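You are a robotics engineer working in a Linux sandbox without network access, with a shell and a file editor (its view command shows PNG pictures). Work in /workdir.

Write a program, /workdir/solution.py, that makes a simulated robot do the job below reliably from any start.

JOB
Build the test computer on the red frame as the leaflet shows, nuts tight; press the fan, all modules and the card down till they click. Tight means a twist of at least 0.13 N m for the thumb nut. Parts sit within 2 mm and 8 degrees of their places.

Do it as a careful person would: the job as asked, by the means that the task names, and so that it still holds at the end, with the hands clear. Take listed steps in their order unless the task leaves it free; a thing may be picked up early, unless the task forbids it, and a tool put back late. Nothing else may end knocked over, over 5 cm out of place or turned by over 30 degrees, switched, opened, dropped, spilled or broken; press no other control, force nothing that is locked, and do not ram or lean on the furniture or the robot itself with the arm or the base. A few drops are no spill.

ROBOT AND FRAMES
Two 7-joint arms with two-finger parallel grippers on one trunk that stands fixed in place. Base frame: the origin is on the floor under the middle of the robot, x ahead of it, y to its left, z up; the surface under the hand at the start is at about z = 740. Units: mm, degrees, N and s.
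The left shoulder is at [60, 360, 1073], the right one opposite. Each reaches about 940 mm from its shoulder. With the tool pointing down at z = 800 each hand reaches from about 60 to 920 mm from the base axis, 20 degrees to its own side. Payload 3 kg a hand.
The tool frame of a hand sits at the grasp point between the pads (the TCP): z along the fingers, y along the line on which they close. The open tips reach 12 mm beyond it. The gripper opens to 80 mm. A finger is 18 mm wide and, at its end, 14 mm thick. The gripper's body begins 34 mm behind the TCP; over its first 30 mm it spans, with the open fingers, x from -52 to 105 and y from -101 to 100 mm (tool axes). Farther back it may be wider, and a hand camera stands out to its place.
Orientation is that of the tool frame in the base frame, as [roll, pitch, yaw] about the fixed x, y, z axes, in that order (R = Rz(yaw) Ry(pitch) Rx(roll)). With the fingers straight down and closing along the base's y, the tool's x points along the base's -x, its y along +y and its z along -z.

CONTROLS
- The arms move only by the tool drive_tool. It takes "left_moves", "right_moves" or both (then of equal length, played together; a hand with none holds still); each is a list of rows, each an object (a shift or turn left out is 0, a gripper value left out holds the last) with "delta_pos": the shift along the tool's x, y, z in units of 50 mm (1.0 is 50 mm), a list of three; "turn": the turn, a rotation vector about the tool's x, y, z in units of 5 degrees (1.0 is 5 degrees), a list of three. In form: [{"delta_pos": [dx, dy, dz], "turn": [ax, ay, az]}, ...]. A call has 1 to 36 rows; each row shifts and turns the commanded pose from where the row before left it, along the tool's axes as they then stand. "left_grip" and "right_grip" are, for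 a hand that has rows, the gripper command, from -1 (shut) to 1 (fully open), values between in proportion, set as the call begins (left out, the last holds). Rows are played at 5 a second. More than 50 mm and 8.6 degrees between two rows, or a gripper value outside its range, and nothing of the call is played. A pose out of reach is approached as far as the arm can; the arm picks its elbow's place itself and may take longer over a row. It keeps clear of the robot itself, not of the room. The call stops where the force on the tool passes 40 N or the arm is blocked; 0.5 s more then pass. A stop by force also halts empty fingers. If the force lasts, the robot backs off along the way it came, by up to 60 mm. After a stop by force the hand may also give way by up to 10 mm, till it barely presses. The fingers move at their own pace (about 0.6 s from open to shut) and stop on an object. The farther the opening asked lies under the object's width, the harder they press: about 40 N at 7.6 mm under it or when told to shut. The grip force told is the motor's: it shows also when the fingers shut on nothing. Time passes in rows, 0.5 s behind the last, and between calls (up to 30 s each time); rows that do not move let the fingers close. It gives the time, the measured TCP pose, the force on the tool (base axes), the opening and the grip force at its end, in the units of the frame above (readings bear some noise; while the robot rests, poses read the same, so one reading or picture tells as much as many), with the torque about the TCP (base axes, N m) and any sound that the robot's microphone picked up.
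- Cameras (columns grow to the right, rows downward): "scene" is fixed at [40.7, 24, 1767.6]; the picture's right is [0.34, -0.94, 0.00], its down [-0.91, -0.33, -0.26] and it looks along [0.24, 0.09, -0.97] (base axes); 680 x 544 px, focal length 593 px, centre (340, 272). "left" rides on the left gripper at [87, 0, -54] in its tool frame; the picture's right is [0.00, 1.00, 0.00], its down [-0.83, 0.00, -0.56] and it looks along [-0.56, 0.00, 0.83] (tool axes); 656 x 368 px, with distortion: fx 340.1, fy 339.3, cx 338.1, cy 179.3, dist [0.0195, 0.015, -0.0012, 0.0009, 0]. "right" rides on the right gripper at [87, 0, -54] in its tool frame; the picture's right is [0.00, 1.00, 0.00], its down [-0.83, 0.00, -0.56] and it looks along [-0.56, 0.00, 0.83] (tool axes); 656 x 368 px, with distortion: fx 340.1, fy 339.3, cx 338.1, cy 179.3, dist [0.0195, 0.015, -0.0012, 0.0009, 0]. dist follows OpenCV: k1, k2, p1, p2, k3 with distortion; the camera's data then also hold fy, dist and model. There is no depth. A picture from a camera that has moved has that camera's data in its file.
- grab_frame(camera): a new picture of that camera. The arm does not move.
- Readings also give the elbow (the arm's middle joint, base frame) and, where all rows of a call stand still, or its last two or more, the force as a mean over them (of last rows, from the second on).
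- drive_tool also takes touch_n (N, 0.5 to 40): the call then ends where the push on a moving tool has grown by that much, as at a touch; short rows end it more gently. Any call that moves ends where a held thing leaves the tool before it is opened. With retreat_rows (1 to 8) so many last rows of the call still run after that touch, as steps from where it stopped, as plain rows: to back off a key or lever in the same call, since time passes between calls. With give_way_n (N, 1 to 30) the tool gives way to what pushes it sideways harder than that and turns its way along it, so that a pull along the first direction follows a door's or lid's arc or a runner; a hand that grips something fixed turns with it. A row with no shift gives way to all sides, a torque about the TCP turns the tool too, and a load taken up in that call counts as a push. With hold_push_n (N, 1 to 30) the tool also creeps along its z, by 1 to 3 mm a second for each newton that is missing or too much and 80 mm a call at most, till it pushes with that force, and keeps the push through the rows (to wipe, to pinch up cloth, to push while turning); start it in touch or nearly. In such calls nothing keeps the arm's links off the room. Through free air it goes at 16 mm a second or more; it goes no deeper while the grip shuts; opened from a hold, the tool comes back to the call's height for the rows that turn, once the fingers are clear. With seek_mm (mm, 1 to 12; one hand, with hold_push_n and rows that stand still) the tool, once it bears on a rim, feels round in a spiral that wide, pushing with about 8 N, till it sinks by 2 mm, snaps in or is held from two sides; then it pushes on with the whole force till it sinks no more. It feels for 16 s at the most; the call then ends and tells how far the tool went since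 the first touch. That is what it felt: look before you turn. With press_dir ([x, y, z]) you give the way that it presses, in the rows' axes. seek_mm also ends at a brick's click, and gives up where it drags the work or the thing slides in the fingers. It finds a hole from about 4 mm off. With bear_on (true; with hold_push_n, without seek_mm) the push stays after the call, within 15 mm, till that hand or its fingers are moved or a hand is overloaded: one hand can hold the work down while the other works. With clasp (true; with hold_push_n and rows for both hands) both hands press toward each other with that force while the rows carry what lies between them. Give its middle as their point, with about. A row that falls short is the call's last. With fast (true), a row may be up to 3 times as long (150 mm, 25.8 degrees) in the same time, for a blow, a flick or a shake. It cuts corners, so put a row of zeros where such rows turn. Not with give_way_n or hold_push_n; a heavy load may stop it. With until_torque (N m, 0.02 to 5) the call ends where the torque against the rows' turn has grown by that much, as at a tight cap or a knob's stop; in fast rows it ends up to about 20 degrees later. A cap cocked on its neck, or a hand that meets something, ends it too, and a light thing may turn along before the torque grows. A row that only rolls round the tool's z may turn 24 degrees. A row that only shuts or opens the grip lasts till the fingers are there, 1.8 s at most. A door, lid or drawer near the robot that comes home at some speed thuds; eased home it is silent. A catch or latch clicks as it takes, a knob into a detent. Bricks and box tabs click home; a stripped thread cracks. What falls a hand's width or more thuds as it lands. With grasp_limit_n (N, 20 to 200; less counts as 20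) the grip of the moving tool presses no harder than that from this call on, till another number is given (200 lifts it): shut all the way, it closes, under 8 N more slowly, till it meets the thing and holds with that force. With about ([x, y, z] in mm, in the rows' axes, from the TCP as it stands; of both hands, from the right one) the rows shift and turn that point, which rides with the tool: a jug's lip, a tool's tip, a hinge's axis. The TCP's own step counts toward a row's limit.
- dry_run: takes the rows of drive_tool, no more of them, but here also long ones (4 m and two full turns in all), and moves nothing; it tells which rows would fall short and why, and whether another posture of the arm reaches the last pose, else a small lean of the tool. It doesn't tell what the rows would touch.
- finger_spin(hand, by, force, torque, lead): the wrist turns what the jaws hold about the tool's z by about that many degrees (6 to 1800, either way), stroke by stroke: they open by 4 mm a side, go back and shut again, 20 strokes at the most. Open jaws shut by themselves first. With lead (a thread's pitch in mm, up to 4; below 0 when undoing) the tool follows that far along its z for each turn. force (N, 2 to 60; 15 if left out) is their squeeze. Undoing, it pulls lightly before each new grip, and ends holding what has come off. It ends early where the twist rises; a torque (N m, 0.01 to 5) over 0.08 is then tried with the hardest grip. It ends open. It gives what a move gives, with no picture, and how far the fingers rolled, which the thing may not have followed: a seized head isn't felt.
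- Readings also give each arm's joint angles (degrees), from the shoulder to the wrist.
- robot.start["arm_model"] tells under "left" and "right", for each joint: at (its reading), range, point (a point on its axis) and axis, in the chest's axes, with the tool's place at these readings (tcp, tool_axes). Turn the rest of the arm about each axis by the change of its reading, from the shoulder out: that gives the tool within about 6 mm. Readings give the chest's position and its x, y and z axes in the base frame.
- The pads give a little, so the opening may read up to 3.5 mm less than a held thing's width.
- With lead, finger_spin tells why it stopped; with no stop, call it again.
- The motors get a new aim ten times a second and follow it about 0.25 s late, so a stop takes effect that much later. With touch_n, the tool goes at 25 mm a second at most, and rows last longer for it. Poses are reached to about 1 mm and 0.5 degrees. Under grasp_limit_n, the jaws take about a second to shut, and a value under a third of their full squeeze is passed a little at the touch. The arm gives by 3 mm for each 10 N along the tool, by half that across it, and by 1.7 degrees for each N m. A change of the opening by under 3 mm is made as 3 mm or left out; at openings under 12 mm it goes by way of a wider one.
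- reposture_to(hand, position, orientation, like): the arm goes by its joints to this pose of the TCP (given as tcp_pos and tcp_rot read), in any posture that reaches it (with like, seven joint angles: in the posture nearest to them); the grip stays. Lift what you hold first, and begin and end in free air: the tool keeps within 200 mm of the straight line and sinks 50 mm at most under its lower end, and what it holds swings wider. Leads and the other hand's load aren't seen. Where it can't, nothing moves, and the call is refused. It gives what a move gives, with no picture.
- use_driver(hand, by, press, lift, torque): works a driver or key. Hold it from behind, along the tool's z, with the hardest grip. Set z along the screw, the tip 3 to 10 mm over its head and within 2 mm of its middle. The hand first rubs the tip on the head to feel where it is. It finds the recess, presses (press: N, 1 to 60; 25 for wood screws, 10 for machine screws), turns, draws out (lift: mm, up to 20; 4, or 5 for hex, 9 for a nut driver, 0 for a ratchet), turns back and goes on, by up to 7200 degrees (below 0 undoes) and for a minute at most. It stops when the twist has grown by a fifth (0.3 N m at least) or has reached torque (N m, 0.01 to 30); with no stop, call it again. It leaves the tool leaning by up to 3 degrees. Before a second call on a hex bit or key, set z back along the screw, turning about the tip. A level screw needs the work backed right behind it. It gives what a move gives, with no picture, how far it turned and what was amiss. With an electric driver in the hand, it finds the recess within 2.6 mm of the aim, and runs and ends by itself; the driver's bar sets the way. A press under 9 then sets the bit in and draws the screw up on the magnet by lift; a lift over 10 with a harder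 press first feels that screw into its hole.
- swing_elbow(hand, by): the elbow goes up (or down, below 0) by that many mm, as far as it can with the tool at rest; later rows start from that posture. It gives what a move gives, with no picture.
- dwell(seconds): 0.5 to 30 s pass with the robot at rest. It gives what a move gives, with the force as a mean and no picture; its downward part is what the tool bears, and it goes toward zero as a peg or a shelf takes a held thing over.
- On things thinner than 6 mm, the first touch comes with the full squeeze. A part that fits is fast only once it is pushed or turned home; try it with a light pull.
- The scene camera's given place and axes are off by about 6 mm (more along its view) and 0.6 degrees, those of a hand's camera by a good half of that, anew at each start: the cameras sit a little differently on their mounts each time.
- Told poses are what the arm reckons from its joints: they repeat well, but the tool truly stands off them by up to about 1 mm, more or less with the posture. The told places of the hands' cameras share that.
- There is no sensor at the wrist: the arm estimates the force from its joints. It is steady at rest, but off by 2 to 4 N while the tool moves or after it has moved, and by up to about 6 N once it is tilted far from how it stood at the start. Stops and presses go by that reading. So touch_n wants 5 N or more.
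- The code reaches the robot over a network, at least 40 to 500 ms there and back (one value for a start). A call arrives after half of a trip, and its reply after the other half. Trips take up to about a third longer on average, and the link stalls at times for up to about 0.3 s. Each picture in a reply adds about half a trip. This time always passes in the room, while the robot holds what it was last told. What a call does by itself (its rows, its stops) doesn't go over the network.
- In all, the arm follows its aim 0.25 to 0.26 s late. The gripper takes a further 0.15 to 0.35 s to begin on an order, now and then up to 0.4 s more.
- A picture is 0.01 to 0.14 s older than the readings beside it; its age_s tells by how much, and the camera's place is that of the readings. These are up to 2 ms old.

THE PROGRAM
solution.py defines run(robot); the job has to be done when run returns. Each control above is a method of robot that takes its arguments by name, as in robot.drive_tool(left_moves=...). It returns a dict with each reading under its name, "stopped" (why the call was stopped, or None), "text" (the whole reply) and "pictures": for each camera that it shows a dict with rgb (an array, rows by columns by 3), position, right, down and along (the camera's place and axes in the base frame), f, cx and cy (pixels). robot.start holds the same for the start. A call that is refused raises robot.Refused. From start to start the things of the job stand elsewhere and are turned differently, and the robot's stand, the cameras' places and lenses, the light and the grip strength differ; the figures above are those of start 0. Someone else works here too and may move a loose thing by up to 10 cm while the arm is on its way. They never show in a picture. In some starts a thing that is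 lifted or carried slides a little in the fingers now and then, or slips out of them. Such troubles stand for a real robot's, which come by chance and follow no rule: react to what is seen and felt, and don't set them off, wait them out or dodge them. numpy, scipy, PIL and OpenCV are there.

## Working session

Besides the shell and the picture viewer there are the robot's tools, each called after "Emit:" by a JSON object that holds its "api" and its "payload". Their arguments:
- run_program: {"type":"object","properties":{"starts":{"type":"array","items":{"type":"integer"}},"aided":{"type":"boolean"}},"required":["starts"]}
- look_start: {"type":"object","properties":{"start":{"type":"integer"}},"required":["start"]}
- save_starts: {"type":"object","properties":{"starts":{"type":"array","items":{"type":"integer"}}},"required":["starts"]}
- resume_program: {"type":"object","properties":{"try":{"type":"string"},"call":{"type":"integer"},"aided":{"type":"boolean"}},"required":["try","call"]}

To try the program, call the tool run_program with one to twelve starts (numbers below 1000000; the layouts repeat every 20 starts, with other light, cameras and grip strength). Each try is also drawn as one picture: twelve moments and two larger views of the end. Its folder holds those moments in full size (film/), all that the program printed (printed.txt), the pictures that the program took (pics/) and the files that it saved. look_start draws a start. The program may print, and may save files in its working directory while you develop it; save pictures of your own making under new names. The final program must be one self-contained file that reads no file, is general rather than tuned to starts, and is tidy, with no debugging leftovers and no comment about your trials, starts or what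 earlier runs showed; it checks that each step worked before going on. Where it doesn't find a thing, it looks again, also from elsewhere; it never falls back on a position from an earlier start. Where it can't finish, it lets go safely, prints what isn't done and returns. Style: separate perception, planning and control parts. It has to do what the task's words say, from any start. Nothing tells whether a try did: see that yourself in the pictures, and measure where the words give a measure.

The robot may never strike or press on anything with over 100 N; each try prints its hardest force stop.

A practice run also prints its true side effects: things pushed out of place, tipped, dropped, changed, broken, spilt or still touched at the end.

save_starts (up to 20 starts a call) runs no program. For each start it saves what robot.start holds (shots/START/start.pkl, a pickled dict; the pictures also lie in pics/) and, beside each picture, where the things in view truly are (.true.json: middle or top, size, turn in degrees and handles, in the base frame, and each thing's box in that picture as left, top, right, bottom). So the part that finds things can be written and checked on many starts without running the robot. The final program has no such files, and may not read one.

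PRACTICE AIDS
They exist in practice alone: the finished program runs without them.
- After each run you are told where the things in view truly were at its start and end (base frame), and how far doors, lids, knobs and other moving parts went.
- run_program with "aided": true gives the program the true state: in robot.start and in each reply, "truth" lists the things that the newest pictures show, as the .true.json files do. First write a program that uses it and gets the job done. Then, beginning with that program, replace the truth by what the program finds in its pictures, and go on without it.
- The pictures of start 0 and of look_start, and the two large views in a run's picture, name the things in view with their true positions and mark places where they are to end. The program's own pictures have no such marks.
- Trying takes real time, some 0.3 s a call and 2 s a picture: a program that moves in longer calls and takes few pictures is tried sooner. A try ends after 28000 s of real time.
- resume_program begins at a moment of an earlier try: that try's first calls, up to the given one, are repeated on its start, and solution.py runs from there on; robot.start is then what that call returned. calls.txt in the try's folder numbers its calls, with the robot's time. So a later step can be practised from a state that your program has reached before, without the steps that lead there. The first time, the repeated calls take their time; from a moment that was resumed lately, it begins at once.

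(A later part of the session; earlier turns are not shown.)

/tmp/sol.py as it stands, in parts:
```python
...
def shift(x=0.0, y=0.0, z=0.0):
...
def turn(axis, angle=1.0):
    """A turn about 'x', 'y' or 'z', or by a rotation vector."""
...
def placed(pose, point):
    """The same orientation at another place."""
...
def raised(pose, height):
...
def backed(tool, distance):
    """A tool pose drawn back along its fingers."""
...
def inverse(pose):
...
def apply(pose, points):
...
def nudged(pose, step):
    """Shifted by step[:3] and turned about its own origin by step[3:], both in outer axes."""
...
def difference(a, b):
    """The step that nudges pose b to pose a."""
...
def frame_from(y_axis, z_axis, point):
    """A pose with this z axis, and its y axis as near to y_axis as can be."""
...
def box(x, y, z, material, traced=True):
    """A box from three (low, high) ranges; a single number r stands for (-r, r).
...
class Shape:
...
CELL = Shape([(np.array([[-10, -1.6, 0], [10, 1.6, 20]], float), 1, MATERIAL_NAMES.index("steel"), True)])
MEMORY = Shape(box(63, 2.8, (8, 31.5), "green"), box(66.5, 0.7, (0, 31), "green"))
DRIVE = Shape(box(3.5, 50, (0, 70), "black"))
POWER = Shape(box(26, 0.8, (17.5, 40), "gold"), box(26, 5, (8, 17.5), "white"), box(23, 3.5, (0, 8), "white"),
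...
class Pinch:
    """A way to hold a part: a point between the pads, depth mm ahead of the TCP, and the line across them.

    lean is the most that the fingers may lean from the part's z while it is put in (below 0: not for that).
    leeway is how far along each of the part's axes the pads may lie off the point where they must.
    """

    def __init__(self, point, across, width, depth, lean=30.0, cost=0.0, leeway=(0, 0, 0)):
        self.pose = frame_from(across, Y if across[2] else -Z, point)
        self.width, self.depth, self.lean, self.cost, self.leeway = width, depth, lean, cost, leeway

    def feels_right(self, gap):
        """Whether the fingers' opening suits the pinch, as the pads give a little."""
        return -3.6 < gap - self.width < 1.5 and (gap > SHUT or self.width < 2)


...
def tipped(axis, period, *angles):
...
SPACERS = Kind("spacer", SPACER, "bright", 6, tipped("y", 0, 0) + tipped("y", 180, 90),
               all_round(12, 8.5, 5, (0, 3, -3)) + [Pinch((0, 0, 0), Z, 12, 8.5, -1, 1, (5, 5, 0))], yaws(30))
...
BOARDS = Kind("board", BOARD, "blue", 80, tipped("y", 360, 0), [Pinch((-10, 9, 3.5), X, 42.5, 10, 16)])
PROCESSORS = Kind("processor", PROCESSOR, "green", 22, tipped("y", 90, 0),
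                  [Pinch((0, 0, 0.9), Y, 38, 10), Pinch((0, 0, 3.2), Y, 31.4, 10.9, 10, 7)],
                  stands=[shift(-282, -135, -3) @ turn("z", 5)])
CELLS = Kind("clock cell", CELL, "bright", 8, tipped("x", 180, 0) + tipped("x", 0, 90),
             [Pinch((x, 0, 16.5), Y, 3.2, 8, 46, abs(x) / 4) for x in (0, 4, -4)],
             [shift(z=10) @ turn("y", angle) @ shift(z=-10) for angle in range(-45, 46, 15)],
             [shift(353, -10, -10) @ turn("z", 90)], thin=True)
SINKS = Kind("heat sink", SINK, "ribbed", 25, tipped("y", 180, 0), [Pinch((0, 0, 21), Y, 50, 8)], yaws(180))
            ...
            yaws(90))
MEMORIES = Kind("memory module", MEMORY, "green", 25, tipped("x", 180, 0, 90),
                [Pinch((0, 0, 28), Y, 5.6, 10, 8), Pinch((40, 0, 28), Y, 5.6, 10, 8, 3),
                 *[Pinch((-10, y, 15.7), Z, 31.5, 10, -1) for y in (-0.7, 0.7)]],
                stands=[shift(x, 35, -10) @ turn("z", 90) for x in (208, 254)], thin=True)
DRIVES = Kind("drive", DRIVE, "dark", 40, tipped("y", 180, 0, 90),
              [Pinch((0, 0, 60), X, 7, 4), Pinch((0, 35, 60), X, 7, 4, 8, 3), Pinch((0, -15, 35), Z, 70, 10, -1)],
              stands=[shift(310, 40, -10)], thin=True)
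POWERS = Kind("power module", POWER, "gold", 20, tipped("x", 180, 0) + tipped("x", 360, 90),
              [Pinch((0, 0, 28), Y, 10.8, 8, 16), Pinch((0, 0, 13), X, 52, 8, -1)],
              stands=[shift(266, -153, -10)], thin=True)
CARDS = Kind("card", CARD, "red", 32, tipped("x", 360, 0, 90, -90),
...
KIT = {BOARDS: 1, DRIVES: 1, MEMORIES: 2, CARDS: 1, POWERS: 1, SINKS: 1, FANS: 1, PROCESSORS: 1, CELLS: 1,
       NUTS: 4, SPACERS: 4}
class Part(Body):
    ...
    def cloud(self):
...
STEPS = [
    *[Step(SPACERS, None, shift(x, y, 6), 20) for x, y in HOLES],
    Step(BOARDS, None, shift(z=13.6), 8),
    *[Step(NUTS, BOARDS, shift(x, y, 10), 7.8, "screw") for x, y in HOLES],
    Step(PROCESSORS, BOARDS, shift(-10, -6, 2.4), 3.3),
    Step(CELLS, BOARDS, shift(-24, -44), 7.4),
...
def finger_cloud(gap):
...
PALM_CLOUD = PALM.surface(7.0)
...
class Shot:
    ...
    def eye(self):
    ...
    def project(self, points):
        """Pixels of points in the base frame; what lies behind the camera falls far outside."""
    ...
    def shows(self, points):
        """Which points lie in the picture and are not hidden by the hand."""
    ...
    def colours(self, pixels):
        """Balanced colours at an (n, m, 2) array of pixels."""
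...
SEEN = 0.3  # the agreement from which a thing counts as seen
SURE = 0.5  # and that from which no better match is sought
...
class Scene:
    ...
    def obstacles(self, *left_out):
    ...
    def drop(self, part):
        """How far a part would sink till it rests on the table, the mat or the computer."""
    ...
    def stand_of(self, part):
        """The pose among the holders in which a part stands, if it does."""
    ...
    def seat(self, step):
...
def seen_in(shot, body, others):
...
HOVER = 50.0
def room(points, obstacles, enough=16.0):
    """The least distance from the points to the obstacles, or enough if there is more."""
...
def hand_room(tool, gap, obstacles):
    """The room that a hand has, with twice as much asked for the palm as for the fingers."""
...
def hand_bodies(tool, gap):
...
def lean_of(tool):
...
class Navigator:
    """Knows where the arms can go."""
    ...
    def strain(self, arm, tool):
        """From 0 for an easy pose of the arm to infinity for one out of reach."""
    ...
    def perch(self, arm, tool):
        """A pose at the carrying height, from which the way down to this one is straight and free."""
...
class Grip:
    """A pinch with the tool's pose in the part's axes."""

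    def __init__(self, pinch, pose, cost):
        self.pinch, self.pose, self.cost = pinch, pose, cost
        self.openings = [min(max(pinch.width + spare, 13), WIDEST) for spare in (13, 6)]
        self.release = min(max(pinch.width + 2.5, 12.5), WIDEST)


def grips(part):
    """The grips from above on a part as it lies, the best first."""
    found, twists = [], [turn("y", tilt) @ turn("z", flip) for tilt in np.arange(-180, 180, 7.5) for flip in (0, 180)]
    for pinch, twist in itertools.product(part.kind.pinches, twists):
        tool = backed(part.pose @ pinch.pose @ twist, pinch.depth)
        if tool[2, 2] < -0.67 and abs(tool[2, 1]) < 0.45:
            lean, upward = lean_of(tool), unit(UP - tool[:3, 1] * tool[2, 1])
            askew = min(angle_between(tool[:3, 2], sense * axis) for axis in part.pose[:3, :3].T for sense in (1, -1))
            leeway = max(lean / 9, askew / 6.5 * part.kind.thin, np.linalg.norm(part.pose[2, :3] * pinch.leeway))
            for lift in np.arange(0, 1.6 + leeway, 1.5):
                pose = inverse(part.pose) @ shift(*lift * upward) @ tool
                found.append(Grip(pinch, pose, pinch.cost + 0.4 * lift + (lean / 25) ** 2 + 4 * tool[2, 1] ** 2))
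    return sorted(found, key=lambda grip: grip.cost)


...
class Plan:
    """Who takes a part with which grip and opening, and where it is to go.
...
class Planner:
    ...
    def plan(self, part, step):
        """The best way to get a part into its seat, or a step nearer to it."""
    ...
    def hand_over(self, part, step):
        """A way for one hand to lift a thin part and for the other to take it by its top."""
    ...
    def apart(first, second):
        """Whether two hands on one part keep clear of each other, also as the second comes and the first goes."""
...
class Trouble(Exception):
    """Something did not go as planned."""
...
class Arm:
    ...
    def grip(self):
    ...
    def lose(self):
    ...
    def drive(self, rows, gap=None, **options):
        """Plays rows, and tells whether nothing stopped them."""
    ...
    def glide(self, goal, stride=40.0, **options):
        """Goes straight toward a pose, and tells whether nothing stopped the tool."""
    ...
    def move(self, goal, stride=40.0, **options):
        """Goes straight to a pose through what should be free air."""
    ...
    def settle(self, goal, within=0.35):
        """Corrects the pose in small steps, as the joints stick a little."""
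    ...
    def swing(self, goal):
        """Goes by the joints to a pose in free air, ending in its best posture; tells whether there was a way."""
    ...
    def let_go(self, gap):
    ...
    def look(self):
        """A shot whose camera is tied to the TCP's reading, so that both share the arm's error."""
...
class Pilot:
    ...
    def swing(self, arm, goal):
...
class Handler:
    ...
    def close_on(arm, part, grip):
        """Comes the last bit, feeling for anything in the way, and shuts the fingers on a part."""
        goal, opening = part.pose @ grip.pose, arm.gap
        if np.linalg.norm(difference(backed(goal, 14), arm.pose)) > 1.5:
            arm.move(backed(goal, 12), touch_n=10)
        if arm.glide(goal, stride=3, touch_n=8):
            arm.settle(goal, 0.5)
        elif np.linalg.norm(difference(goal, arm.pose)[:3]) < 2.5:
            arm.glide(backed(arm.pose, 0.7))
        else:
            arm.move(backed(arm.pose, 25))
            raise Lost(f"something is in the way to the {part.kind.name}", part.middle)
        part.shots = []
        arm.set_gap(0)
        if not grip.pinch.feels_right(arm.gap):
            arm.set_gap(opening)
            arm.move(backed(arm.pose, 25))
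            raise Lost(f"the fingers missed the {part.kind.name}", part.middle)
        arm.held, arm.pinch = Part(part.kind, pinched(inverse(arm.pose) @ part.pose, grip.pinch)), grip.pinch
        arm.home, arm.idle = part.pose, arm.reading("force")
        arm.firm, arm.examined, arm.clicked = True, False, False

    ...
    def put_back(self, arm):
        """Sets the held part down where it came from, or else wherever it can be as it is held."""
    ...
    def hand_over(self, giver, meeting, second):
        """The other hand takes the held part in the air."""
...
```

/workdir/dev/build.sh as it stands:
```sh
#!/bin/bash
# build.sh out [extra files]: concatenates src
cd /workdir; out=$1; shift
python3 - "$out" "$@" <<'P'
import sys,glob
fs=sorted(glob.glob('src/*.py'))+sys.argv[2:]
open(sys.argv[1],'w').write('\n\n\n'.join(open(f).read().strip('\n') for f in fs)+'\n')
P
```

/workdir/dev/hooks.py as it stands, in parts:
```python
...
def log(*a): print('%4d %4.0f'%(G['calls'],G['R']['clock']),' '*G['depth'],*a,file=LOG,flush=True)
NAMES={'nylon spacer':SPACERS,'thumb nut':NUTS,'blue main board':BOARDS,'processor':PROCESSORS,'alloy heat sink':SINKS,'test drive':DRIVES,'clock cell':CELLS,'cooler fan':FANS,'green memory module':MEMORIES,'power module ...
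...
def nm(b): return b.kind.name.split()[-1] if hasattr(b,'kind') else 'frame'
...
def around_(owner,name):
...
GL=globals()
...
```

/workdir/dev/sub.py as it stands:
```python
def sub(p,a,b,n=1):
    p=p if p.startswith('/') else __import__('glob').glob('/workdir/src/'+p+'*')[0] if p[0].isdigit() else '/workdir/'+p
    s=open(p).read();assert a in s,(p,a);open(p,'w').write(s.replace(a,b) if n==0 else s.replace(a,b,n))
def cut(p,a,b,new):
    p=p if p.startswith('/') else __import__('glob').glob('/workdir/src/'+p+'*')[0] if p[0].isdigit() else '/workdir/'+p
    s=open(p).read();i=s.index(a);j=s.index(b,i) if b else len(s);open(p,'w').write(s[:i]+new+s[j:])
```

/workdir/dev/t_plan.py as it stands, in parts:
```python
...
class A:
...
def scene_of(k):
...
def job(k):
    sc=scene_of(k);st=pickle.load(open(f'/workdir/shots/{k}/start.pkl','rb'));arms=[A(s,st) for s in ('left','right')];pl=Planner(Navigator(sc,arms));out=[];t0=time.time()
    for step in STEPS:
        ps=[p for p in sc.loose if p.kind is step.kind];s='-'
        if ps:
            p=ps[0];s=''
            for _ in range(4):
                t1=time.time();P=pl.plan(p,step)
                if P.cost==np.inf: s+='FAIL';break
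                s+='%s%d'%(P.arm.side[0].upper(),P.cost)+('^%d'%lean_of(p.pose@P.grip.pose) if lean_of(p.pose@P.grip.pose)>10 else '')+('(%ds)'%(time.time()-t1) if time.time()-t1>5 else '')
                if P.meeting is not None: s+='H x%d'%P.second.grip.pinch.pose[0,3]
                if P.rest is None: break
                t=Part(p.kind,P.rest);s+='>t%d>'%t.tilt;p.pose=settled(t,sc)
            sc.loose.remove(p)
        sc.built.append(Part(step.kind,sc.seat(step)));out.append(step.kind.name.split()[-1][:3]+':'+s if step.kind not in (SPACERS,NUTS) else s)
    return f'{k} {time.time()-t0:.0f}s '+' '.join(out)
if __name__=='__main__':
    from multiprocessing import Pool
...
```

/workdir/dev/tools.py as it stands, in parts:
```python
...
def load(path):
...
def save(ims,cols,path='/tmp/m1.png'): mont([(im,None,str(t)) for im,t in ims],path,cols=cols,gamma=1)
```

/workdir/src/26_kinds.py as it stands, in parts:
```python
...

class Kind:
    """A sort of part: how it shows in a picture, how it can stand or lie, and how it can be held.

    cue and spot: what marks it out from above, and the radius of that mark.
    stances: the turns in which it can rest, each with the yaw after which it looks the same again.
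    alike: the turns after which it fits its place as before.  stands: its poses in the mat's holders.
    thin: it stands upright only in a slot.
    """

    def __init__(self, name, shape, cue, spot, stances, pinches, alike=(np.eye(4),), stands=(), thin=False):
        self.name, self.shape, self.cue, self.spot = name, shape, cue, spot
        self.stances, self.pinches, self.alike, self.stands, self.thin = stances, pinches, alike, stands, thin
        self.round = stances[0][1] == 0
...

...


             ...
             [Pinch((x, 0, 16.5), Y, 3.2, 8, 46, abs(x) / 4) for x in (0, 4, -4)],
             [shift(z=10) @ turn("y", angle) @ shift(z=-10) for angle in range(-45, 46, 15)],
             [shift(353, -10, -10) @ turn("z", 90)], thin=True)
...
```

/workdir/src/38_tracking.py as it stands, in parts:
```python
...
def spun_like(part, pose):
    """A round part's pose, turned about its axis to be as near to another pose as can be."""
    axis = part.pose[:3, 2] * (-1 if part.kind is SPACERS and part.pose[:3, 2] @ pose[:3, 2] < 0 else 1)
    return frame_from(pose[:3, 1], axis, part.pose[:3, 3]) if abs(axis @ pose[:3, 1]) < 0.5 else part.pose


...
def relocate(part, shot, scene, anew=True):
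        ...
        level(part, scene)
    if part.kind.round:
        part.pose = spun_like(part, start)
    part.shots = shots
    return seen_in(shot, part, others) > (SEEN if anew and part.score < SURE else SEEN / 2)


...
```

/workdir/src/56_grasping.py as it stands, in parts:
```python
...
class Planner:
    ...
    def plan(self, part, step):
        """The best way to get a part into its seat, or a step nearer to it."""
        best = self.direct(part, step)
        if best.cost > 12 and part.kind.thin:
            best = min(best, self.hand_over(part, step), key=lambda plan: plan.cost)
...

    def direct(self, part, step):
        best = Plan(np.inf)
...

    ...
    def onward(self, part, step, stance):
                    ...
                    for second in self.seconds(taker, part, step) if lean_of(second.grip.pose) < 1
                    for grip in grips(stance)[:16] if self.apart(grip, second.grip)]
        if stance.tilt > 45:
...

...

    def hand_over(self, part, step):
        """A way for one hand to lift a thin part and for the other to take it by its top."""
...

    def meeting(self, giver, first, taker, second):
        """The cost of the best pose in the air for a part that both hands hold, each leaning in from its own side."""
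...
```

```bash
cd /workdir && sed -n 75,124p dev/hooks.py | cut -c1-220 | grep -n "around_" ; sed -n 142,156p dev/hooks.py | cut -c1-200; sed -n 166,179p dev/hooks.py; grep -n "^def " dev/tools.py; ls runs | tail -8; ls runs/034_start120 | grep -E "stock|seek" | head
```

```text
3:@around_(GL,'sits')
7:@around_(Handler,'take')
10:@around_(Handler,'close_on')
21:    @around_(Arm,n_)
25:@around_(Fitter,'entered')
30:@around_(Arm,'drive')
35:@around_(Arm,'set_gap')
39:@around_(Planner,'pressing')
42:@around_(Fitter,'screw')
46:@around_(Fitter,'secure')
OBJ={k:v for k,v in GL.items() if isinstance(v,(Kind,Shape))};IDS={id(v):k for k,v in OBJ.items()}
def dump(name,o):
    import gzip
    with gzip.open(name+'.pk','wb',1) as f: P(f).dump(o)
def load(path):
    import gzip
    u=pickle.Unpickler.__new__(type('U',(pickle.Unpickler,),{'persistent_load':lambda s,k:OBJ[k]}));u.__init__(gzip.open(path));memo={}
    def fix(o):
        if id(o) in memo: return memo[id(o)][0]
        if isinstance(o,dict) and '_cls' in o:
            n=object.__new__(GL[o['_cls']]);memo[id(o)]=n,o;n.__dict__.update({k:fix(v) for k,v in o.items() if k!='_cls'})
            if isinstance(n,Shot): n.raw=n.raw.astype(np.float32)/255
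            return n
        return type(o)(map(fix,o)) if isinstance(o,(list,tuple)) else o
    return fix(u.load())
KEEP=['arm_model']
@around_(Surveyor,'survey')
def _(f,s):
    if not RESUME: return f(s)
    G['first'],G['calls'],sc,A,_=load(RESUME);s.scene.__dict__.update(sc.__dict__)
    for a,(l,m,p) in zip(s.arms,A): a.lens,a.mount,a.parked=l,m,p
def run(robot):
    st=dict(robot.start)
    if RESUME:
        st=pickle.load(open(os.path.dirname(RESUME)+'/start.pkl','rb'));pics=st['pictures'];st.update(robot.start);st['pictures']=pics
    pickle.dump(st,open('start.pkl','wb'));G['R']=dict(st)
    try:
        b=Builder(Count(robot,st));G['b']=b;b.build();log('END real %d'%(time.time()-G['t0']))
    except Exception: log(traceback.format_exc());raise
9:def draw(shot,bodies,others=(),zoom=3,pad=15,reach=2,box_=None):
26:def ba_shots(pk,keys=None):
32:def refine(body,shots,others=(),rounds=3,reach=3,names=None,sig=1.0):
56:def shot_of(f,lens,gap=80):
58:def balance(lens,shots,frame):
65:def mount_of(start,side):
69:def run_shots(run,side,start,gap=80,first=1):
73:def last(n=1): return sorted(glob.glob('/workdir/runs/*'))[-n]
74:def survey(k):
84:def bright(s): return (np.clip(s.raw*s.lens.balance,0,1)**0.8*255).astype('uint8')
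89:def load(path):
100:def save(ims,cols,path='/tmp/m1.png'): mont([(im,None,str(t)) for im,t in ims],path,cols=cols,gamma=1)
033_start1
033_start2
033_start3
033_start4
034_start120
034_start127
034_start132
034_start133
seek0325.pk
seek0353.pk
seek0415.pk
seek0502.pk
seek0557.pk
seek0614.pk
seek0671.pk
stock0020.pk
stock0080.pk
stock0148.pk
```

```bash
cd /workdir && cat > /tmp/a.py <<'E'
from tools import *
ims=[]
def ortho(shot,pose,axis,sign,lo,hi,off,z=4):
    # face of a part, part's z up
    a=np.arange(lo[0],hi[0],1/z);b=np.arange(hi[1],lo[1],-1/z);A,B=np.meshgrid(a,b)
    P=np.zeros(A.shape+(3,));P[...,1-axis]=A*sign*(1 if axis==0 else -1);P[...,2]=B;P[...,axis]=sign*off
    return (np.clip(shot.colours(shot.project(apply(pose,P))),0,1)**0.7*255).astype('uint8')
for r in ('034_start120','034_start127','034_start133'):
    shots,scene,held=load(r+'/stock0020')
    pose=scene.holders.pose@DRIVES.stands[0]
    for s in shots:
        e=apply(inverse(pose),s.eye)
        if s.shows(apply(pose,[(0,0,40)])).all() and abs(e[0])>40: ims.append((ortho(s,pose,0,np.sign(e[0]),(-60,-5),(60,80),3.5,3),'%s %s'%(r[-3:],e.round())))
for f in sorted(glob.glob('runs/034_start120/seek*.pk')):
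    h,s=load(f[5:-3])
    if h.kind is DRIVES:
        e=apply(inverse(h.pose),s.eye);ims.append((ortho(s,h.pose,0,np.sign(e[0]),(-60,-5),(60,80),3.5,3),'held %s'%e.round()))
save(ims[:9],3)
E
dev/py /tmp/a.py
```

```text
(no output)
```

View /tmp/m1.png

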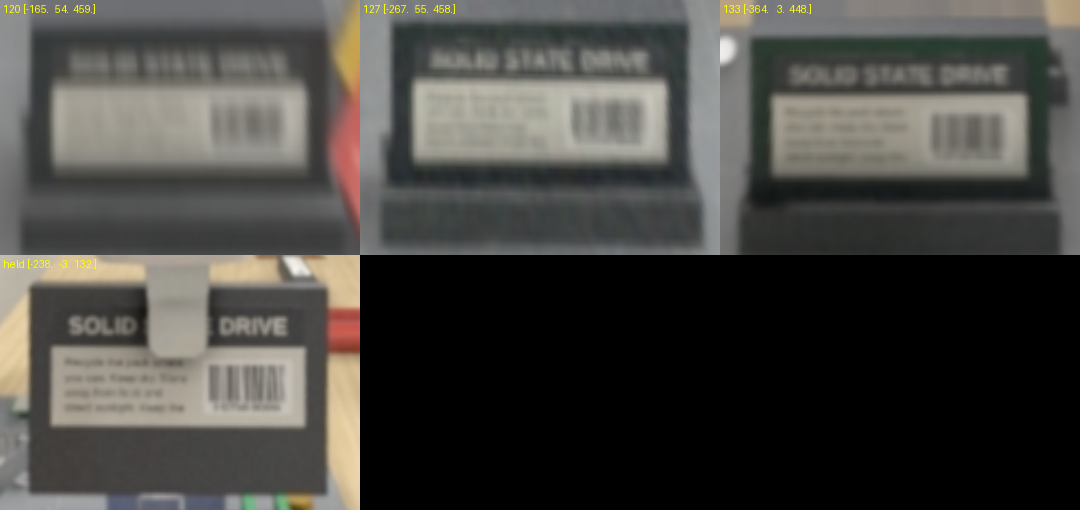

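```bash
cd /workdir && cat > dev/e.py <<'E'
from sub import *
sub('25','''MEMORY = Shape(box(63, 2.8, (8, 31.5), "green"), box(66.5, 0.7, (0, 31), "green"))
DRIVE = Shape(box(3.5, 50, (0, 70), "black"))''','''MEMORY = Shape(box(63, 2.8, (8, 31.5), "green"), box(66.5, 0.7, (0, 31), "green"), box(63, 0.72, (-0.02, 5.5), "gold"))
DRIVE = Shape(box(3.5, 50, (0, 70), "black"), box(3.52, 42.5, (22.5, 49), "white"))''')
sub('26','''    leeway is how far along each of the part's axes the pads may lie off the point where they must.
    """

    def __init__(self, point, across, width, depth, lean=30.0, cost=0.0, leeway=(0, 0, 0)):
        self.pose = frame_from(across, Y if across[2] else -Z, point)
        self.width, self.depth, self.lean, self.cost, self.leeway = width, depth, lean, cost, leeway
''','''    leeway is how far along each of the part's axes the pads may lie off the point where they must.
    low: the fingertips go down till they touch what the part lies on.  square: they must stand square to the part.
    """

    def __init__(self, point, across, width, depth, lean=30.0, cost=0.0, leeway=(0, 0, 0), low=False, square=False):
        self.pose = frame_from(across, Y if across[2] else -Z, point)
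        self.width, self.depth, self.lean, self.cost, self.leeway = width, depth, lean, cost, leeway
        self.low, self.square = low, square
''')
sub('26','''[Pinch((0, 0, 0.9), Y, 38, 10), Pinch''','''[Pinch((0, 0, 0.9), Y, 38, 10, low=True), Pinch''')
sub('26','''             [Pinch((x, 0, 16.5), Y, 3.2, 8, 46, abs(x) / 4) for x in (0, 4, -4)],
''','''             [*[Pinch((x, 0, 16.5), Y, 3.2, 8, 46, abs(x) / 4) for x in (0, 4, -4)], Pinch((0, 0, 19), Y, 3.2, 8, 4, 3),
              Pinch((0, 0, 3), X, 20, 9.5, -1, low=True, square=True)],
''')
sub('26','''tipped("x", 180, 0, 90),
                [Pinch((0, 0, 28), Y, 5.6, 10, 8), Pinch((40, 0, 28), Y, 5.6, 10, 8, 3),
                 *[Pinch((-10, y, 15.7), Z, 31.5, 10, -1) for y in (-0.7, 0.7)]],''','''tipped("x", 180, 0) + tipped("x", 360, 90),
                [*[Pinch((x, 0, 28), Y, 5.6, 10, 8, abs(x) / 12) for x in (0, 24, -24, 42, -42)],
                 *[Pinch((x, 0, 15.7), Z, 31.5, 8.4, -1, low=True) for x in (-48, 48, -24, 24)]],''')
sub('26','''              [Pinch((0, 0, 60), X, 7, 4), Pinch((0, 35, 60), X, 7, 4, 8, 3), Pinch((0, -15, 35), Z, 70, 10, -1)],''',
'''              [Pinch((0, 0, 60), X, 7, 4), *[Pinch((0, y, 60), X, 7, 4, 8, 3) for y in (35, -35)],
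               *[Pinch((0, y, 35), Z, 70, 9, -1, low=True) for y in (-35, 35, -15, 15)]],''')
sub('26','''tipped("y", 180, 0, 90),
              [Pinch((0, 0, 60)''','''tipped("y", 180, 0, 90),
              [Pinch((0, 0, 60)''')
sub('56','''    """A pinch with the tool's pose in the part's axes."""

    def __init__(self, pinch, pose, cost):
        self.pinch, self.pose, self.cost = pinch, pose, cost
''','''    """A pinch with the tool's pose in the part's axes, which keeps clear of the ground by being lifted."""

    def __init__(self, pinch, pose, cost, lift=0.0):
        self.pinch, self.pose, self.cost, self.lift = pinch, pose, cost, lift
''')
sub('56','''            for lift in np.arange(0, 1.6 + leeway, 1.5):
                pose = inverse(part.pose) @ shift(*lift * upward) @ tool
                found.append(Grip(pinch, pose, pinch.cost + 0.4 * lift + (lean / 25) ** 2 + 4 * tool[2, 1] ** 2))
''','''            for lift in np.arange(0, 1.6 + leeway + pinch.low, 1.5) if askew < 4 or not pinch.square else ():
                pose = inverse(part.pose) @ shift(*lift * upward) @ tool
                found.append(Grip(pinch, pose, pinch.cost + 0.4 * lift + (lean / 25) ** 2 + 4 * tool[2, 1] ** 2, lift))
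''')
sub('70','''            arm.settle(goal, 0.5)
        elif''','''            arm.settle(goal, 0.5)
            if grip.pinch.low and grip.lift:
                arm.glide(raised(goal, -grip.lift), stride=1, touch_n=6)
        elif''')
E
dev/py dev/e.py; cat dev/py; sed -n 1,8p dev/tools.py; ls /tmp/scene*.pkl | wc -l
```

```text
#!/bin/bash
PYTHONPATH=/workdir/dev:$PYTHONPATH exec python3 "$@"
import sys,os,subprocess,glob,pickle,json,time
sys.path.insert(0,'/workdir/dev')
subprocess.run(['/workdir/dev/build.sh','/tmp/sol.py']);sys.path.insert(0,'/tmp')
from sol import *
import sol
from geo import load_pic
from mont import mont
np.set_printoptions(precision=2,suppress=True,linewidth=170)
16
```

```bash
cd /workdir && cat > dev/e.py <<'E'
from sub import *
sub('56','''        best = self.direct(part, step)
        if best.cost > 12 and''','''        if part.kind is CELLS and part.slope < 45:
            return self.lift_cell(part, step)
        best = self.direct(part, step)
        if best.cost > 12 and''')
sub('56','''    def direct(self, part, step):''','''    def lift_cell(self, part, step):
        """A lying cell is the same all round, so it is given the spin in which it is best handed over."""
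        options, start = [], part.pose
        for angle in range(0, 360, 20):
            part.pose = start @ cell_spin(angle)
            options.append((self.hand_over(part, step, min([plan.cost for plan, _ in options], default=np.inf)), part.pose))
        plan, part.pose = min(options, key=lambda option: option[0].cost)
        return plan

    def direct(self, part, step):''')
cut('56','''    def hand_over(self, part, step):''','''    def meeting(self''','''    def hand_over(self, part, step, limit=np.inf):
        """A way for one hand to lift a thin part and for the other to take it by its top, if it costs less than limit."""
        best = Plan(limit)
        for giver, taker in itertools.permutations(self.arms):
            seconds = None
            for grip in grips(part):
                if 8 + grip.cost >= best.cost - 1:
                    break
                taking, opening = self.taking(giver, part, grip)
                if 8 + taking >= best.cost - 1:
                    continue
                seconds = self.seconds(taker, part, step) if seconds is None else seconds
                for second in seconds:
                    cost = 8 + taking + second.cost
                    if cost < best.cost - 0.5:
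                        cost += self.closeness(grip, second.grip)
                    if cost < best.cost - 0.5:
                        more, meeting = self.meeting(giver, grip, taker, second.grip)
                        if cost + more < best.cost:
                            best = Plan(cost + more, giver, grip, opening, meeting=meeting, second=second)
        return best if best.arm else Plan(np.inf)

    @staticmethod
    def closeness(first, second):
        """From 0 for two hands on one part that keep well apart to infinity, also as one comes and the other goes."""
        least = 6
        for coming, going, gap in ((0, 0, first.pinch.width), (20, 0, first.pinch.width), (HOVER, 0, first.pinch.width),
                                   (0, 20, first.openings[1]), (0, HOVER, first.openings[1])):
            least = min(least, hand_room(backed(second.pose, coming), second.openings[0],
                                         hand_bodies(backed(first.pose, going), gap)))
            if least < 2.5:
                return np.inf
        return 6 - least

''')
sub('56','''if self.apart(grip, second.grip)]''','''if self.closeness(grip, second.grip) < 2]''')
sub('26','''[shift(z=10) @ turn("y", angle) @ shift(z=-10) for angle in range(-45, 46, 15)]''','''[cell_spin(angle) for angle in range(-45, 46, 15)]''')
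sub('26','''class Kind:''','''def cell_spin(angle):
    return shift(z=10) @ turn("y", angle) @ shift(z=-10)


class Kind:''')
sub('38','''    """A round part's pose, turned about its axis to be as near to another pose as can be."""
''','''    """The pose of a round part or of the cell, turned about its axis to be as near to another pose as can be."""
    if part.kind is CELLS:
        face = part.face * (1 if part.face @ pose[:3, 1] > 0 else -1)
        top = pose[:3, 2] if part.slope < 45 and abs(face @ pose[:3, 2]) < 0.7 else Z if part.slope >= 45 else X
        return frame_from(face, top - face * (face @ top), part.middle) @ shift(z=-10)
''')
sub('38','''    if part.kind.round:
        part.pose = spun_like''','''    if part.kind.round or part.kind is CELLS and scene.stand_of(part) is None:
        part.pose = spun_like''')
sub('38','''    return seen_in(shot, part, others) > (SEEN if anew and part.score < SURE else SEEN / 2)''',
'''    doubtful = anew and part.score < SURE
    return seen_in(shot, part, others) > ((SEEN if part.kind.thin else SURE - 0.08) if doubtful else SEEN / 2)''')
E
grep -n "def cut" -A4 dev/sub.py; dev/py dev/e.py
cat > dev/t_drop.py <<'E'
from t_plan import *
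# lying thin parts at random places: does the planner find a way?
def job(a):
    k,i=a;rng=np.random.default_rng(k*100+i);sc=scene_of(k);st=pickle.load(open(f'/workdir/shots/{k}/start.pkl','rb'));arms=[A(s,st) for s in ('left','right')];pl=Planner(Navigator(sc,arms))
    for step in STEPS[:i]:
        ps=[p for p in sc.loose if p.kind is step.kind]
        if ps: sc.loose.remove(ps[0])
        sc.built.append(Part(step.kind,sc.seat(step)))
    step=STEPS[i];ps=[p for p in sc.loose if p.kind is step.kind]
    if not ps: return ''
    p=ps[0];home=p.middle;out=[]
    for n in range(3):
        for _ in range(200):
            f=rng.uniform();pt=home*(1-f)+sc.seat(step)[:3,3]*f+rng.normal(0,30,3)
            o=turn('z',rng.uniform(0,360))@step.kind.stances[-1][0]
            p.pose=placed(o,pt-apply(o,step.kind.shape.bounds.mean(0)));p.pose=raised(p.pose,-sc.drop(p))
            if room(p.cloud+(0,0,0.5),sc.obstacles(p))>0 and p.cloud[:,2].min()<773: break
        t=time.time();P=pl.plan(p,step);s='z%d '%p.cloud[:,2].min()
        if P.cost==np.inf: s+='FAIL'
        else:
            s+='%s%d^%d%s'%(P.arm.side[0].upper(),P.cost,lean_of(p.pose@P.grip.pose),P.grip.pinch.pose[:3,3].round().astype(int).tolist())
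            if P.meeting is not None: s+='H%s'%P.second.grip.pinch.pose[:3,3].round().astype(int).tolist()
            if P.rest is not None: s+='>'
        out.append(s.replace(', ',',')+'(%ds)'%(time.time()-t))
    return '%d %s: '%(k,step.kind.name.split()[0])+' | '.join(out)
if __name__=='__main__':
    from multiprocessing import Pool
    cv2.setNumThreads(1)
    for r in Pool(2).imap(job,[(k,i) for i in eval(sys.argv[1]) for k in eval(sys.argv[2])]): print(r,flush=True)
E
ls /tmp/scene*.pkl | tr '\n' ' '; timeout 550 dev/py dev/t_drop.py "[10,13,15,17]" "[0,4,6,12]" 2>&1 | tail -20
```

```text
4:def cut(p,a,b,new):
5-    p=p if p.startswith('/') else __import__('glob').glob('/workdir/src/'+p+'*')[0] if p[0].isdigit() else '/workdir/'+p
6-    s=open(p).read();i=s.index(a);j=s.index(b,i) if b else len(s);open(p,'w').write(s[:i]+new+s[j:])
/tmp/scene0.pkl /tmp/scene1.pkl /tmp/scene10.pkl /tmp/scene11.pkl /tmp/scene12.pkl /tmp/scene13.pkl /tmp/scene14.pkl /tmp/scene16.pkl /tmp/scene2.pkl /tmp/scene3.pkl /tmp/scene4.pkl /tmp/scene5.pkl /tmp/scene6.pkl /tmp/scene7.pkl /tmp/scene8.pkl /tmp/scene9.pkl 0 clock: z748 FAIL(0s) | z771 FAIL(1s) | z748 FAIL(0s)
4 clock: z758 FAIL(4s) | z758 FAIL(2s) | z771 FAIL(1s)
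6 clock: z748 FAIL(5s) | z748 FAIL(4s) | z747 FAIL(3s)
12 clock: z748 FAIL(5s) | z757 FAIL(2s) | z748 FAIL(1s)
0 memory: z758 L15^7[-24,0,16]H[42,0,28](4s) | z774 R10^29[-48,0,16]H[0,0,28](6s) | z748 FAIL(5s)
4 memory: z757 R15^7[24,0,16]H[-42,0,28](7s) | z747 FAIL(5s) | z747 FAIL(4s)
6 memory: z757 R11^0[-48,0,16]H[24,0,28](6s) | z747 FAIL(6s) | z757 R12^22[-48,0,16]H[0,0,28](4s)
12 memory: z758 R11^22[-48,0,16]H[0,0,28](4s) | z758 R12^7[48,0,16]H[-24,0,28](5s) | z771 L18^45[-48,0,16]H[0,0,28](6s)
0 drive: z748 FAIL(6s) | z757 R14^22[0,15,35]H[0,-35,60](6s) | z774 R10^29[0,35,35]H[0,0,60](9s)
4 drive: z748 FAIL(4s) | z747 R25^7[0,15,35]>(18s) | z757 R12^22[0,15,35]H[0,-35,60](7s)
6 drive: z748 FAIL(6s) | z772 FAIL(12s) | z757 L12^0[0,-35,35]H[0,35,60](8s)
12 drive: z748 R13^0[0,35,35]H[0,-35,60](4s) | z757 R12^22[0,15,35]H[0,-35,60](7s) | z748 R13^30[0,-35,35]H[0,0,60](5s)
0 power: z748 L11^7[0,0,13]H[0,0,28](1s) | z748 L10^7[0,0,13]H[0,0,28](0s) | z758 L21^7[0,0,13]>(2s)
4 power: z758 FAIL(1s) | z758 L11^15[0,0,13]H[0,0,28](1s) | z748 R10^7[0,0,13]H[0,0,28](1s)
6 power: z748 R28^44[0,0,13]>(2s) | z748 L20^0[0,0,13]>(3s) | z757 L22^0[0,0,13]>(2s)
12 power: z757 R25^29[0,0,13]>(4s) | z747 R12^7[0,0,13]H[0,0,28](1s) | z747 R10^7[0,0,13]H[0,0,28](1s)
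```

```bash
cd /workdir && cat > /tmp/a.py <<'E'
from t_plan import *
k=6;sc=scene_of(k);st=pickle.load(open(f'/workdir/shots/{k}/start.pkl','rb'));arms=[A(s,st) for s in ('left','right')];pl=Planner(Navigator(sc,arms))
i=10
for step in STEPS[:i]:
    ps=[p for p in sc.loose if p.kind is step.kind];sc.loose.remove(ps[0]);sc.built.append(Part(step.kind,sc.seat(step)))
step=STEPS[i];p=[p for p in sc.loose if p.kind is CELLS][0]
p.pose=placed(turn('x',90),apply(sc.mat.pose,(100,-150,-10)));p.pose=raised(p.pose,-sc.drop(p));print(p.middle)
G=grips(p);print([(g.pinch.width,g.lift,round(pl.taking(arms[1],p,g)[0],1)) for g in G])
S=pl.seconds(arms[0],p,step);print(len(S),[(s.grip.pinch.pose[:3,3].tolist(),round(s.cost,1)) for s in S][:4])
for g in G:
  for s in S:
    if s.grip.pinch.cost==3:
      r=[(round(room(apply(s.grip.pose,c),hand_bodies(g.pose,20)),1)) for c in (finger_cloud(16),PALM_CLOUD)]
      print(g.lift,g.pose[2,0].round(),r,pl.closeness(g,s.grip),pl.meeting(arms[1],g,arms[0],s.grip)[0],pl.meeting(arms[0],g,arms[1],s.grip)[0])
E
dev/py /tmp/a.py 2>&1 | cut -c1-300 | tail -20
```

```text
[375.69 -82.68 749.6 ]
[(20, np.float64(0.0), inf), (20, np.float64(0.0), inf), (20, np.float64(1.5), np.float64(4.5)), (20, np.float64(1.5), np.float64(4.1))]
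32 [([0.0, 0.0, 16.5], np.float64(0.1)), ([0.0, 0.0, 16.5], np.float64(0.4)), ([0.0, 0.0, 16.5], np.float64(0.5)), ([0.0, 0.0, 16.5], np.float64(0.5))]
0.0 -1.0 [np.float64(1.8), np.float64(6.0)] inf 0.43196917409692154 0.3841457780741062
0.0 -1.0 [np.float64(1.8), np.float64(6.0)] inf 0.39392224041843016 0.42940799009422953
0.0 1.0 [np.float64(1.8), np.float64(-10.7)] inf 0.4319691740969182 0.3797308368498933
0.0 1.0 [np.float64(1.8), np.float64(-10.7)] inf 0.3939222404184306 0.42819103273524134
1.5 -1.0 [np.float64(1.8), np.float64(6.0)] inf 0.43196917409692154 0.18073740152650686
1.5 -1.0 [np.float64(1.8), np.float64(6.0)] inf 0.17932188579690211 0.42940799009422953
1.5 1.0 [np.float64(1.8), np.float64(-10.7)] inf 0.4319691740969182 0.17632246030229393
1.5 1.0 [np.float64(1.8), np.float64(-10.7)] inf 0.17932188579690256 0.42819103273524134
```

```bash
cd /workdir && cat > dev/e.py <<'E'
from sub import *
sub('56','if least < 2.5:','if least < 1.5:')
E
dev/py dev/e.py
cat > dev/x_drop.py <<'E'
# dev test of the recovery: lets go of each kind once on its way, and goes on to the next step where that fails
DROP=dict(done=set(),rng=None,kind=None)
KINDS=globals().get('KINDS') or list(KIT);LIFT=globals().get('LIFT',0.45)
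def true_of(kind): return [(np.round(x['centre']).astype(int).tolist(),x['tilt'],x['yaw']) for x in G['R'].get('truth') or [] if NAMES.get(x['name']) is kind]
@around_(Pilot,'travel')
def _(f,s,arm,goal,gap=None):
    if DROP['rng'] is None: DROP['rng']=np.random.default_rng(int(abs(G['R']['clock'])*1000)+int(time.time()))
    rng=DROP['rng'];step=G.get('step')
    if arm.held and arm.held.kind in KINDS and step not in DROP['done'] and (step.kind is not SPACERS or STEPS.index(step)==3):
        DROP['done'].add(step)
        if step.kind is BOARDS and rng.uniform()<0.5: return f(s,arm,goal,gap)
        N=s.navigator;a=N.perch(arm,arm.pose)
        if rng.uniform()<LIFT: mode='lift';arm.move(nudged(arm.pose,difference(a,arm.pose)*rng.uniform(0,1)))
        else:
            mode='swing';arm.move(a);b=N.perch(arm,goal);m=raised(nudged(a,difference(b,a)*rng.uniform(0.05,0.95)),rng.uniform(0,30))
            if N.strain(arm,m)<np.inf: s.swing(arm,m)
        h=arm.held;DROP['kind']=h.kind;w=arm.gap;arm.held=None
        arm.drive([{}]*4,gap=max(w+8,13));arm.held=h;arm.look()
        log('DROPPED',mode,nm(h),'from',apply(arm.pose,h.middle).round(),true_of(h.kind));arm.lose()
    return f(s,arm,goal,gap)
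@around_(GL,'take_stock')
def _(f,shots,scene,held,wanted=None):
    f(shots,scene,held,wanted)
    if DROP['kind']: log('truth',nm(Part(DROP['kind'],np.eye(4))),true_of(DROP['kind']))
@around_(Builder,'advance')
def _(f,s,step,attempt):
    if attempt>=7 or G.get('nosight',0)>=2: raise Trouble('given up')
    try: return f(s,step,attempt)
    except Trouble as t:
        G['nosight']=G.get('nosight',0)+('in sight' in str(t));raise
@around_(Builder,'do')
def _(f,s,step):
    G['nosight']=0;DROP['kind']=None;c=G['calls']
    try:
        f(s,step)
        if DROP['kind']: log('RECOVERED',step.kind.name,G['calls']-c)
    except Trouble as t:
        log('NOT RECOVERED',step.kind.name,t)
        if step.kind in (BOARDS,SPACERS): raise SystemExit
        for arm in s.arms:
            if arm.held:
                try: s.handler.put_back(arm)
                except Trouble: arm.let_go(40)
        s.fitter.placed=None
        if not any(p.kind is step.kind for p in s.scene.loose): KIT[step.kind]-=1
        if step.kind is SINKS: SKIP.append(12)
E
dev/mk SCREW=0 SKIP=6,7,8 EXTRA=dev/x_drop.py; timeout 300 dev/py dev/t_drop.py "[10]" "[0,4,6,12]" 2>&1 | tail -20
```

```text
0 clock: z748 FAIL(0s) | z771 FAIL(1s) | z748 FAIL(0s)
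4 clock: z758 R19^0[0,0,3]H[0,0,19](4s) | z758 L20^0[0,0,3]H[0,0,19](2s) | z771 FAIL(1s)
6 clock: z748 R19^0[0,0,3]H[0,0,19](5s) | z748 R19^0[0,0,3]H[0,0,19](5s) | z747 R19^0[0,0,3]H[0,0,19](4s)
12 clock: z748 R20^0[0,0,3]H[0,0,19](5s) | z757 L19^0[0,0,3]H[0,0,19](2s) | z748 FAIL(1s)
```

Emit:
{"api": "run_program", "payload": {"starts": [141,145,148,154], "aided": true}}

```text
start 141: the program ran to its end; ended at 1907 s after 1029 calls; force stops 2, the hardest at 46 N; side effects: none; picture: runs/035_start141/film.png
truly, at the start (base frame, mm): nylon spacer middle [394.0, 246.0, 754.0], turned -163.0 degrees; nylon spacer middle [372.0, 93.0, 746.0], turned -54.0 degrees; nylon spacer middle [449.0, -282.0, 754.0], turned 64.0 degrees; nylon spacer middle [459.0, 179.0, 754.0], turned -111.0 degrees; blue main board middle [661.0, 294.0, 768.0], turned 105.0 degrees; processor middle [441.0, 260.0, 757.0], turned -85.0 degrees; alloy heat sink middle [375.0, 175.0, 762.0], turned 49.0 degrees; test drive middle [616.0, -332.0, 783.0], turned -90.0 degrees; clock cell middle [566.0, -375.0, 758.0], turned 0.0 degrees; thumb nut middle [711.0, 6.0, 747.0], turned -82.0 degrees; thumb nut middle [414.0, -390.0, 755.0], turned 141.0 degrees; thumb nut middle [410.0, -348.0, 755.0], turned 36.0 degrees; thumb nut middle [370.0, -7.0, 749.0], turned 85.0 degrees; cooler fan middle [471.0, -366.0, 755.0], turned -86.0 degrees; green memory module middle [611.0, -230.0, 764.0], turned 0.0 degrees; green memory module middle [611.0, -276.0, 764.0], turned 0.0 degrees
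truly, at the end (base frame, mm): nylon spacer middle [498.0, 56.0, 764.0], turned -146.0 degrees; nylon spacer middle [498.0, -100.0, 764.0], turned 67.0 degrees; nylon spacer middle [654.0, 56.0, 764.0], turned -116.0 degrees; blue main board middle [576.0, -21.0, 785.0], turned -90.0 degrees; alloy heat sink middle [570.0, -12.0, 794.0], turned 90.0 degrees; test drive middle [607.0, -294.0, 783.0], turned -90.0 degrees; thumb nut middle [414.0, -390.0, 755.0], turned 141.0 degrees; thumb nut middle [654.0, 56.0, 783.0], turned 32.0 degrees; thumb nut middle [370.0, -7.0, 749.0], turned 85.0 degrees; cooler fan middle [570.0, -12.0, 810.0], turned -89.0 degrees; green memory module middle [620.0, -22.0, 788.0], turned -90.0 degrees; green memory module middle [605.0, -211.0, 761.0], turned -6.0 degrees; power module middle [534.0, -73.0, 793.0], turned -90.0 degrees; network card middle [504.0, -6.0, 799.0], turned -90.0 degrees; yellow duster middle [585.0, -614.0, 762.0], its own corners [[638.0, -559.0, 741.0], [683.0, -644.0, 743.0], [553.0, -582.0, 792.0], [533.0, -539.0, 741.0]], 20% lying open

start 145: the program ran to its end; ended at 375 s after 202 calls; force stops 2, the hardest at 40 N; side effects: none; picture: runs/035_start145/film.png
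truly, at the start (base frame, mm): nylon spacer middle [399.0, 122.0, 754.0], turned -44.0 degrees; nylon spacer middle [338.0, 243.0, 754.0], turned 6.0 degrees; nylon spacer middle [353.0, 191.0, 754.0], turned -54.0 degrees; nylon spacer middle [339.0, -88.0, 754.0], turned 141.0 degrees; blue main board middle [483.0, 388.0, 772.0], turned -14.0 degrees; processor middle [391.0, 410.0, 758.0], turned -85.0 degrees; alloy heat sink middle [325.0, 81.0, 762.0], turned 28.0 degrees; test drive middle [566.0, -182.0, 783.0], turned -90.0 degrees; clock cell middle [516.0, -225.0, 758.0], turned 0.0 degrees; thumb nut middle [352.0, -212.0, 755.0], turned 94.0 degrees; thumb nut middle [398.0, -26.0, 755.0], turned 109.0 degrees; thumb nut middle [486.0, -161.0, 755.0], turned 164.0 degrees; thumb nut middle [323.0, -245.0, 749.0], turned -94.0 degrees; cooler fan middle [406.0, -214.0, 755.0], turned 97.0 degrees; green memory module middle [561.0, -80.0, 764.0], turned 0.0 degrees; green memory module middle [561.0, -126.0, 764.0], turned 0.0 degrees
truly, at the end (base frame, mm): nylon spacer middle [604.0, 205.0, 764.0], turned -47.0 degrees; nylon spacer middle [448.0, 206.0, 764.0], turned -47.0 degrees; nylon spacer middle [604.0, 49.0, 764.0], turned -1.0 degrees; nylon spacer middle [368.0, 172.0, 754.0], turned -150.0 degrees; blue main board middle [483.0, 388.0, 772.0], turned -14.0 degrees; alloy heat sink middle [325.0, 81.0, 762.0], turned 28.0 degrees; test drive middle [566.0, -182.0, 783.0], turned -90.0 degrees; clock cell middle [516.0, -225.0, 758.0], turned 0.0 degrees; thumb nut middle [352.0, -212.0, 755.0], turned 94.0 degrees; thumb nut middle [398.0, -26.0, 755.0], turned 109.0 degrees; thumb nut middle [486.0, -161.0, 755.0], turned 164.0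 degrees; thumb nut middle [323.0, -245.0, 749.0], turned -94.0 degrees; cooler fan middle [406.0, -214.0, 755.0], turned 97.0 degrees; green memory module middle [561.0, -80.0, 764.0], turned 0.0 degrees; green memory module middle [561.0, -126.0, 764.0], turned 0.0 degrees; power module middle [373.0, -138.0, 768.0], turned -90.0 degrees

start 148: the program ran to its end; ended at 2001 s after 1014 calls; force stops 5, the hardest at 43 N; side effects: none; picture: runs/035_start148/film.png
truly, at the start (base frame, mm): nylon spacer middle [280.0, 4.0, 746.0], turned -22.0 degrees; nylon spacer middle [361.0, -29.0, 754.0], turned 167.0 degrees; nylon spacer middle [395.0, 209.0, 754.0], turned -156.0 degrees; nylon spacer middle [287.0, 247.0, 754.0], turned 68.0 degrees; blue main board middle [513.0, 275.0, 770.0], turned 176.0 degrees; processor middle [341.0, 310.0, 757.0], turned -85.0 degrees; alloy heat sink middle [346.0, 222.0, 763.0], turned -93.0 degrees; test drive middle [516.0, -282.0, 783.0], turned -90.0 degrees; clock cell middle [466.0, -325.0, 758.0], turned 0.0 degrees; thumb nut middle [354.0, 21.0, 755.0], turned -157.0 degrees; thumb nut middle [273.0, 67.0, 749.0], turned 94.0 degrees; thumb nut middle [289.0, -348.0, 755.0], turned -16.0 degrees; thumb nut middle [465.0, -371.0, 749.0], turned 7.0 degrees; cooler fan middle [371.0, -316.0, 755.0], turned -86.0 degrees; green memory module middle [511.0, -180.0, 764.0], turned 0.0 degrees; green memory module middle [511.0, -226.0, 764.0], turned 0.0 degrees
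truly, at the end (base frame, mm): nylon spacer middle [399.0, -49.0, 764.0], turned -23.0 degrees; nylon spacer middle [554.0, -49.0, 764.0], turned 161.0 degrees; blue main board middle [477.0, 29.0, 785.0], turned -90.0 degrees; processor middle [404.0, 219.0, 750.0], turned -86.0 degrees; alloy heat sink middle [470.0, 39.0, 793.0], turned -90.0 degrees; test drive middle [496.0, -196.0, 783.0], turned -90.0 degrees; thumb nut middle [343.0, -15.0, 757.0], turned 35.0 degrees; thumb nut middle [273.0, 67.0, 749.0], turned 94.0 degrees; thumb nut middle [554.0, 107.0, 783.0], turned -38.0 degrees; thumb nut middle [465.0, -371.0, 749.0], turned 7.0 degrees; cooler fan middle [470.0, 39.0, 810.0], turned -90.0 degrees; green memory module middle [529.0, 0.0, 782.0], turned -74.0 degrees; green memory module middle [318.0, 181.0, 751.0], turned 179.0 degrees; power module middle [435.0, -23.0, 793.0], turned 90.0 degrees; network card middle [405.0, 44.0, 799.0], turned -90.0 degrees; yellow duster middle [485.0, -564.0, 762.0], its own corners [[538.0, -508.0, 741.0], [583.0, -594.0, 743.0], [453.0, -532.0, 792.0], [433.0, -489.0, 741.0]], 20% lying open

start 154: the program ran to its end; ended at 1591 s after 780 calls; force stops 2, the hardest at 48 N; side effects: none; picture: runs/035_start154/film.png
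truly, at the start (base frame, mm): nylon spacer middle [354.0, 19.0, 754.0], turned -148.0 degrees; nylon spacer middle [611.0, 75.0, 746.0], turned -175.0 degrees; nylon spacer middle [357.0, -136.0, 754.0], turned -179.0 degrees; nylon spacer middle [350.0, 86.0, 754.0], turned -84.0 degrees; blue main board middle [515.0, 339.0, 770.0], turned 2.0 degrees; processor middle [341.0, 410.0, 757.0], turned -85.0 degrees; alloy heat sink middle [346.0, 322.0, 763.0], turned -93.0 degrees; test drive middle [516.0, -182.0, 783.0], turned -90.0 degrees; clock cell middle [466.0, -225.0, 758.0], turned 0.0 degrees; thumb nut middle [273.0, 37.0, 749.0], turned 92.0 degrees; thumb nut middle [271.0, 179.0, 749.0], turned 94.0 degrees; thumb nut middle [272.0, -262.0, 747.0], turned 81.0 degrees; thumb nut middle [331.0, 224.0, 755.0], turned -83.0 degrees; cooler fan middle [371.0, -216.0, 755.0], turned -86.0 degrees; green memory module middle [511.0, -80.0, 764.0], turned 0.0 degrees; green memory module middle [511.0, -126.0, 764.0], turned 0.0 degrees
truly, at the end (base frame, mm): nylon spacer middle [397.0, 50.0, 764.0], turned 177.0 degrees; blue main board middle [475.0, 128.0, 785.0], turned -90.0 degrees; alloy heat sink middle [469.0, 138.0, 794.0], turned -90.0 degrees; test drive middle [514.0, -131.0, 767.0], turned -84.0 degrees; clock cell middle [431.0, 151.0, 782.0], turned -89.0 degrees; thumb nut middle [273.0, 37.0, 749.0], turned 92.0 degrees; thumb nut middle [271.0, 179.0, 749.0], turned 94.0 degrees; thumb nut middle [552.0, 207.0, 783.0], turned 55.0 degrees; cooler fan middle [469.0, 138.0, 810.0], turned -90.0 degrees; green memory module middle [519.0, 128.0, 790.0], turned -90.0 degrees; power module middle [433.0, 76.0, 793.0], turned -90.0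 degrees; network card middle [403.0, 143.0, 799.0], turned -90.0 degrees; yellow duster middle [485.0, -464.0, 762.0], its own corners [[538.0, -408.0, 741.0], [583.0, -494.0, 743.0], [453.0, -432.0, 792.0], [433.0, -389.0, 741.0]], 20% lying open; tube cap middle [661.0, -528.0, 747.0], turned -90.0 degrees; scrap tray middle [676.0, 635.0, 752.0], turned -90.0 degrees
```

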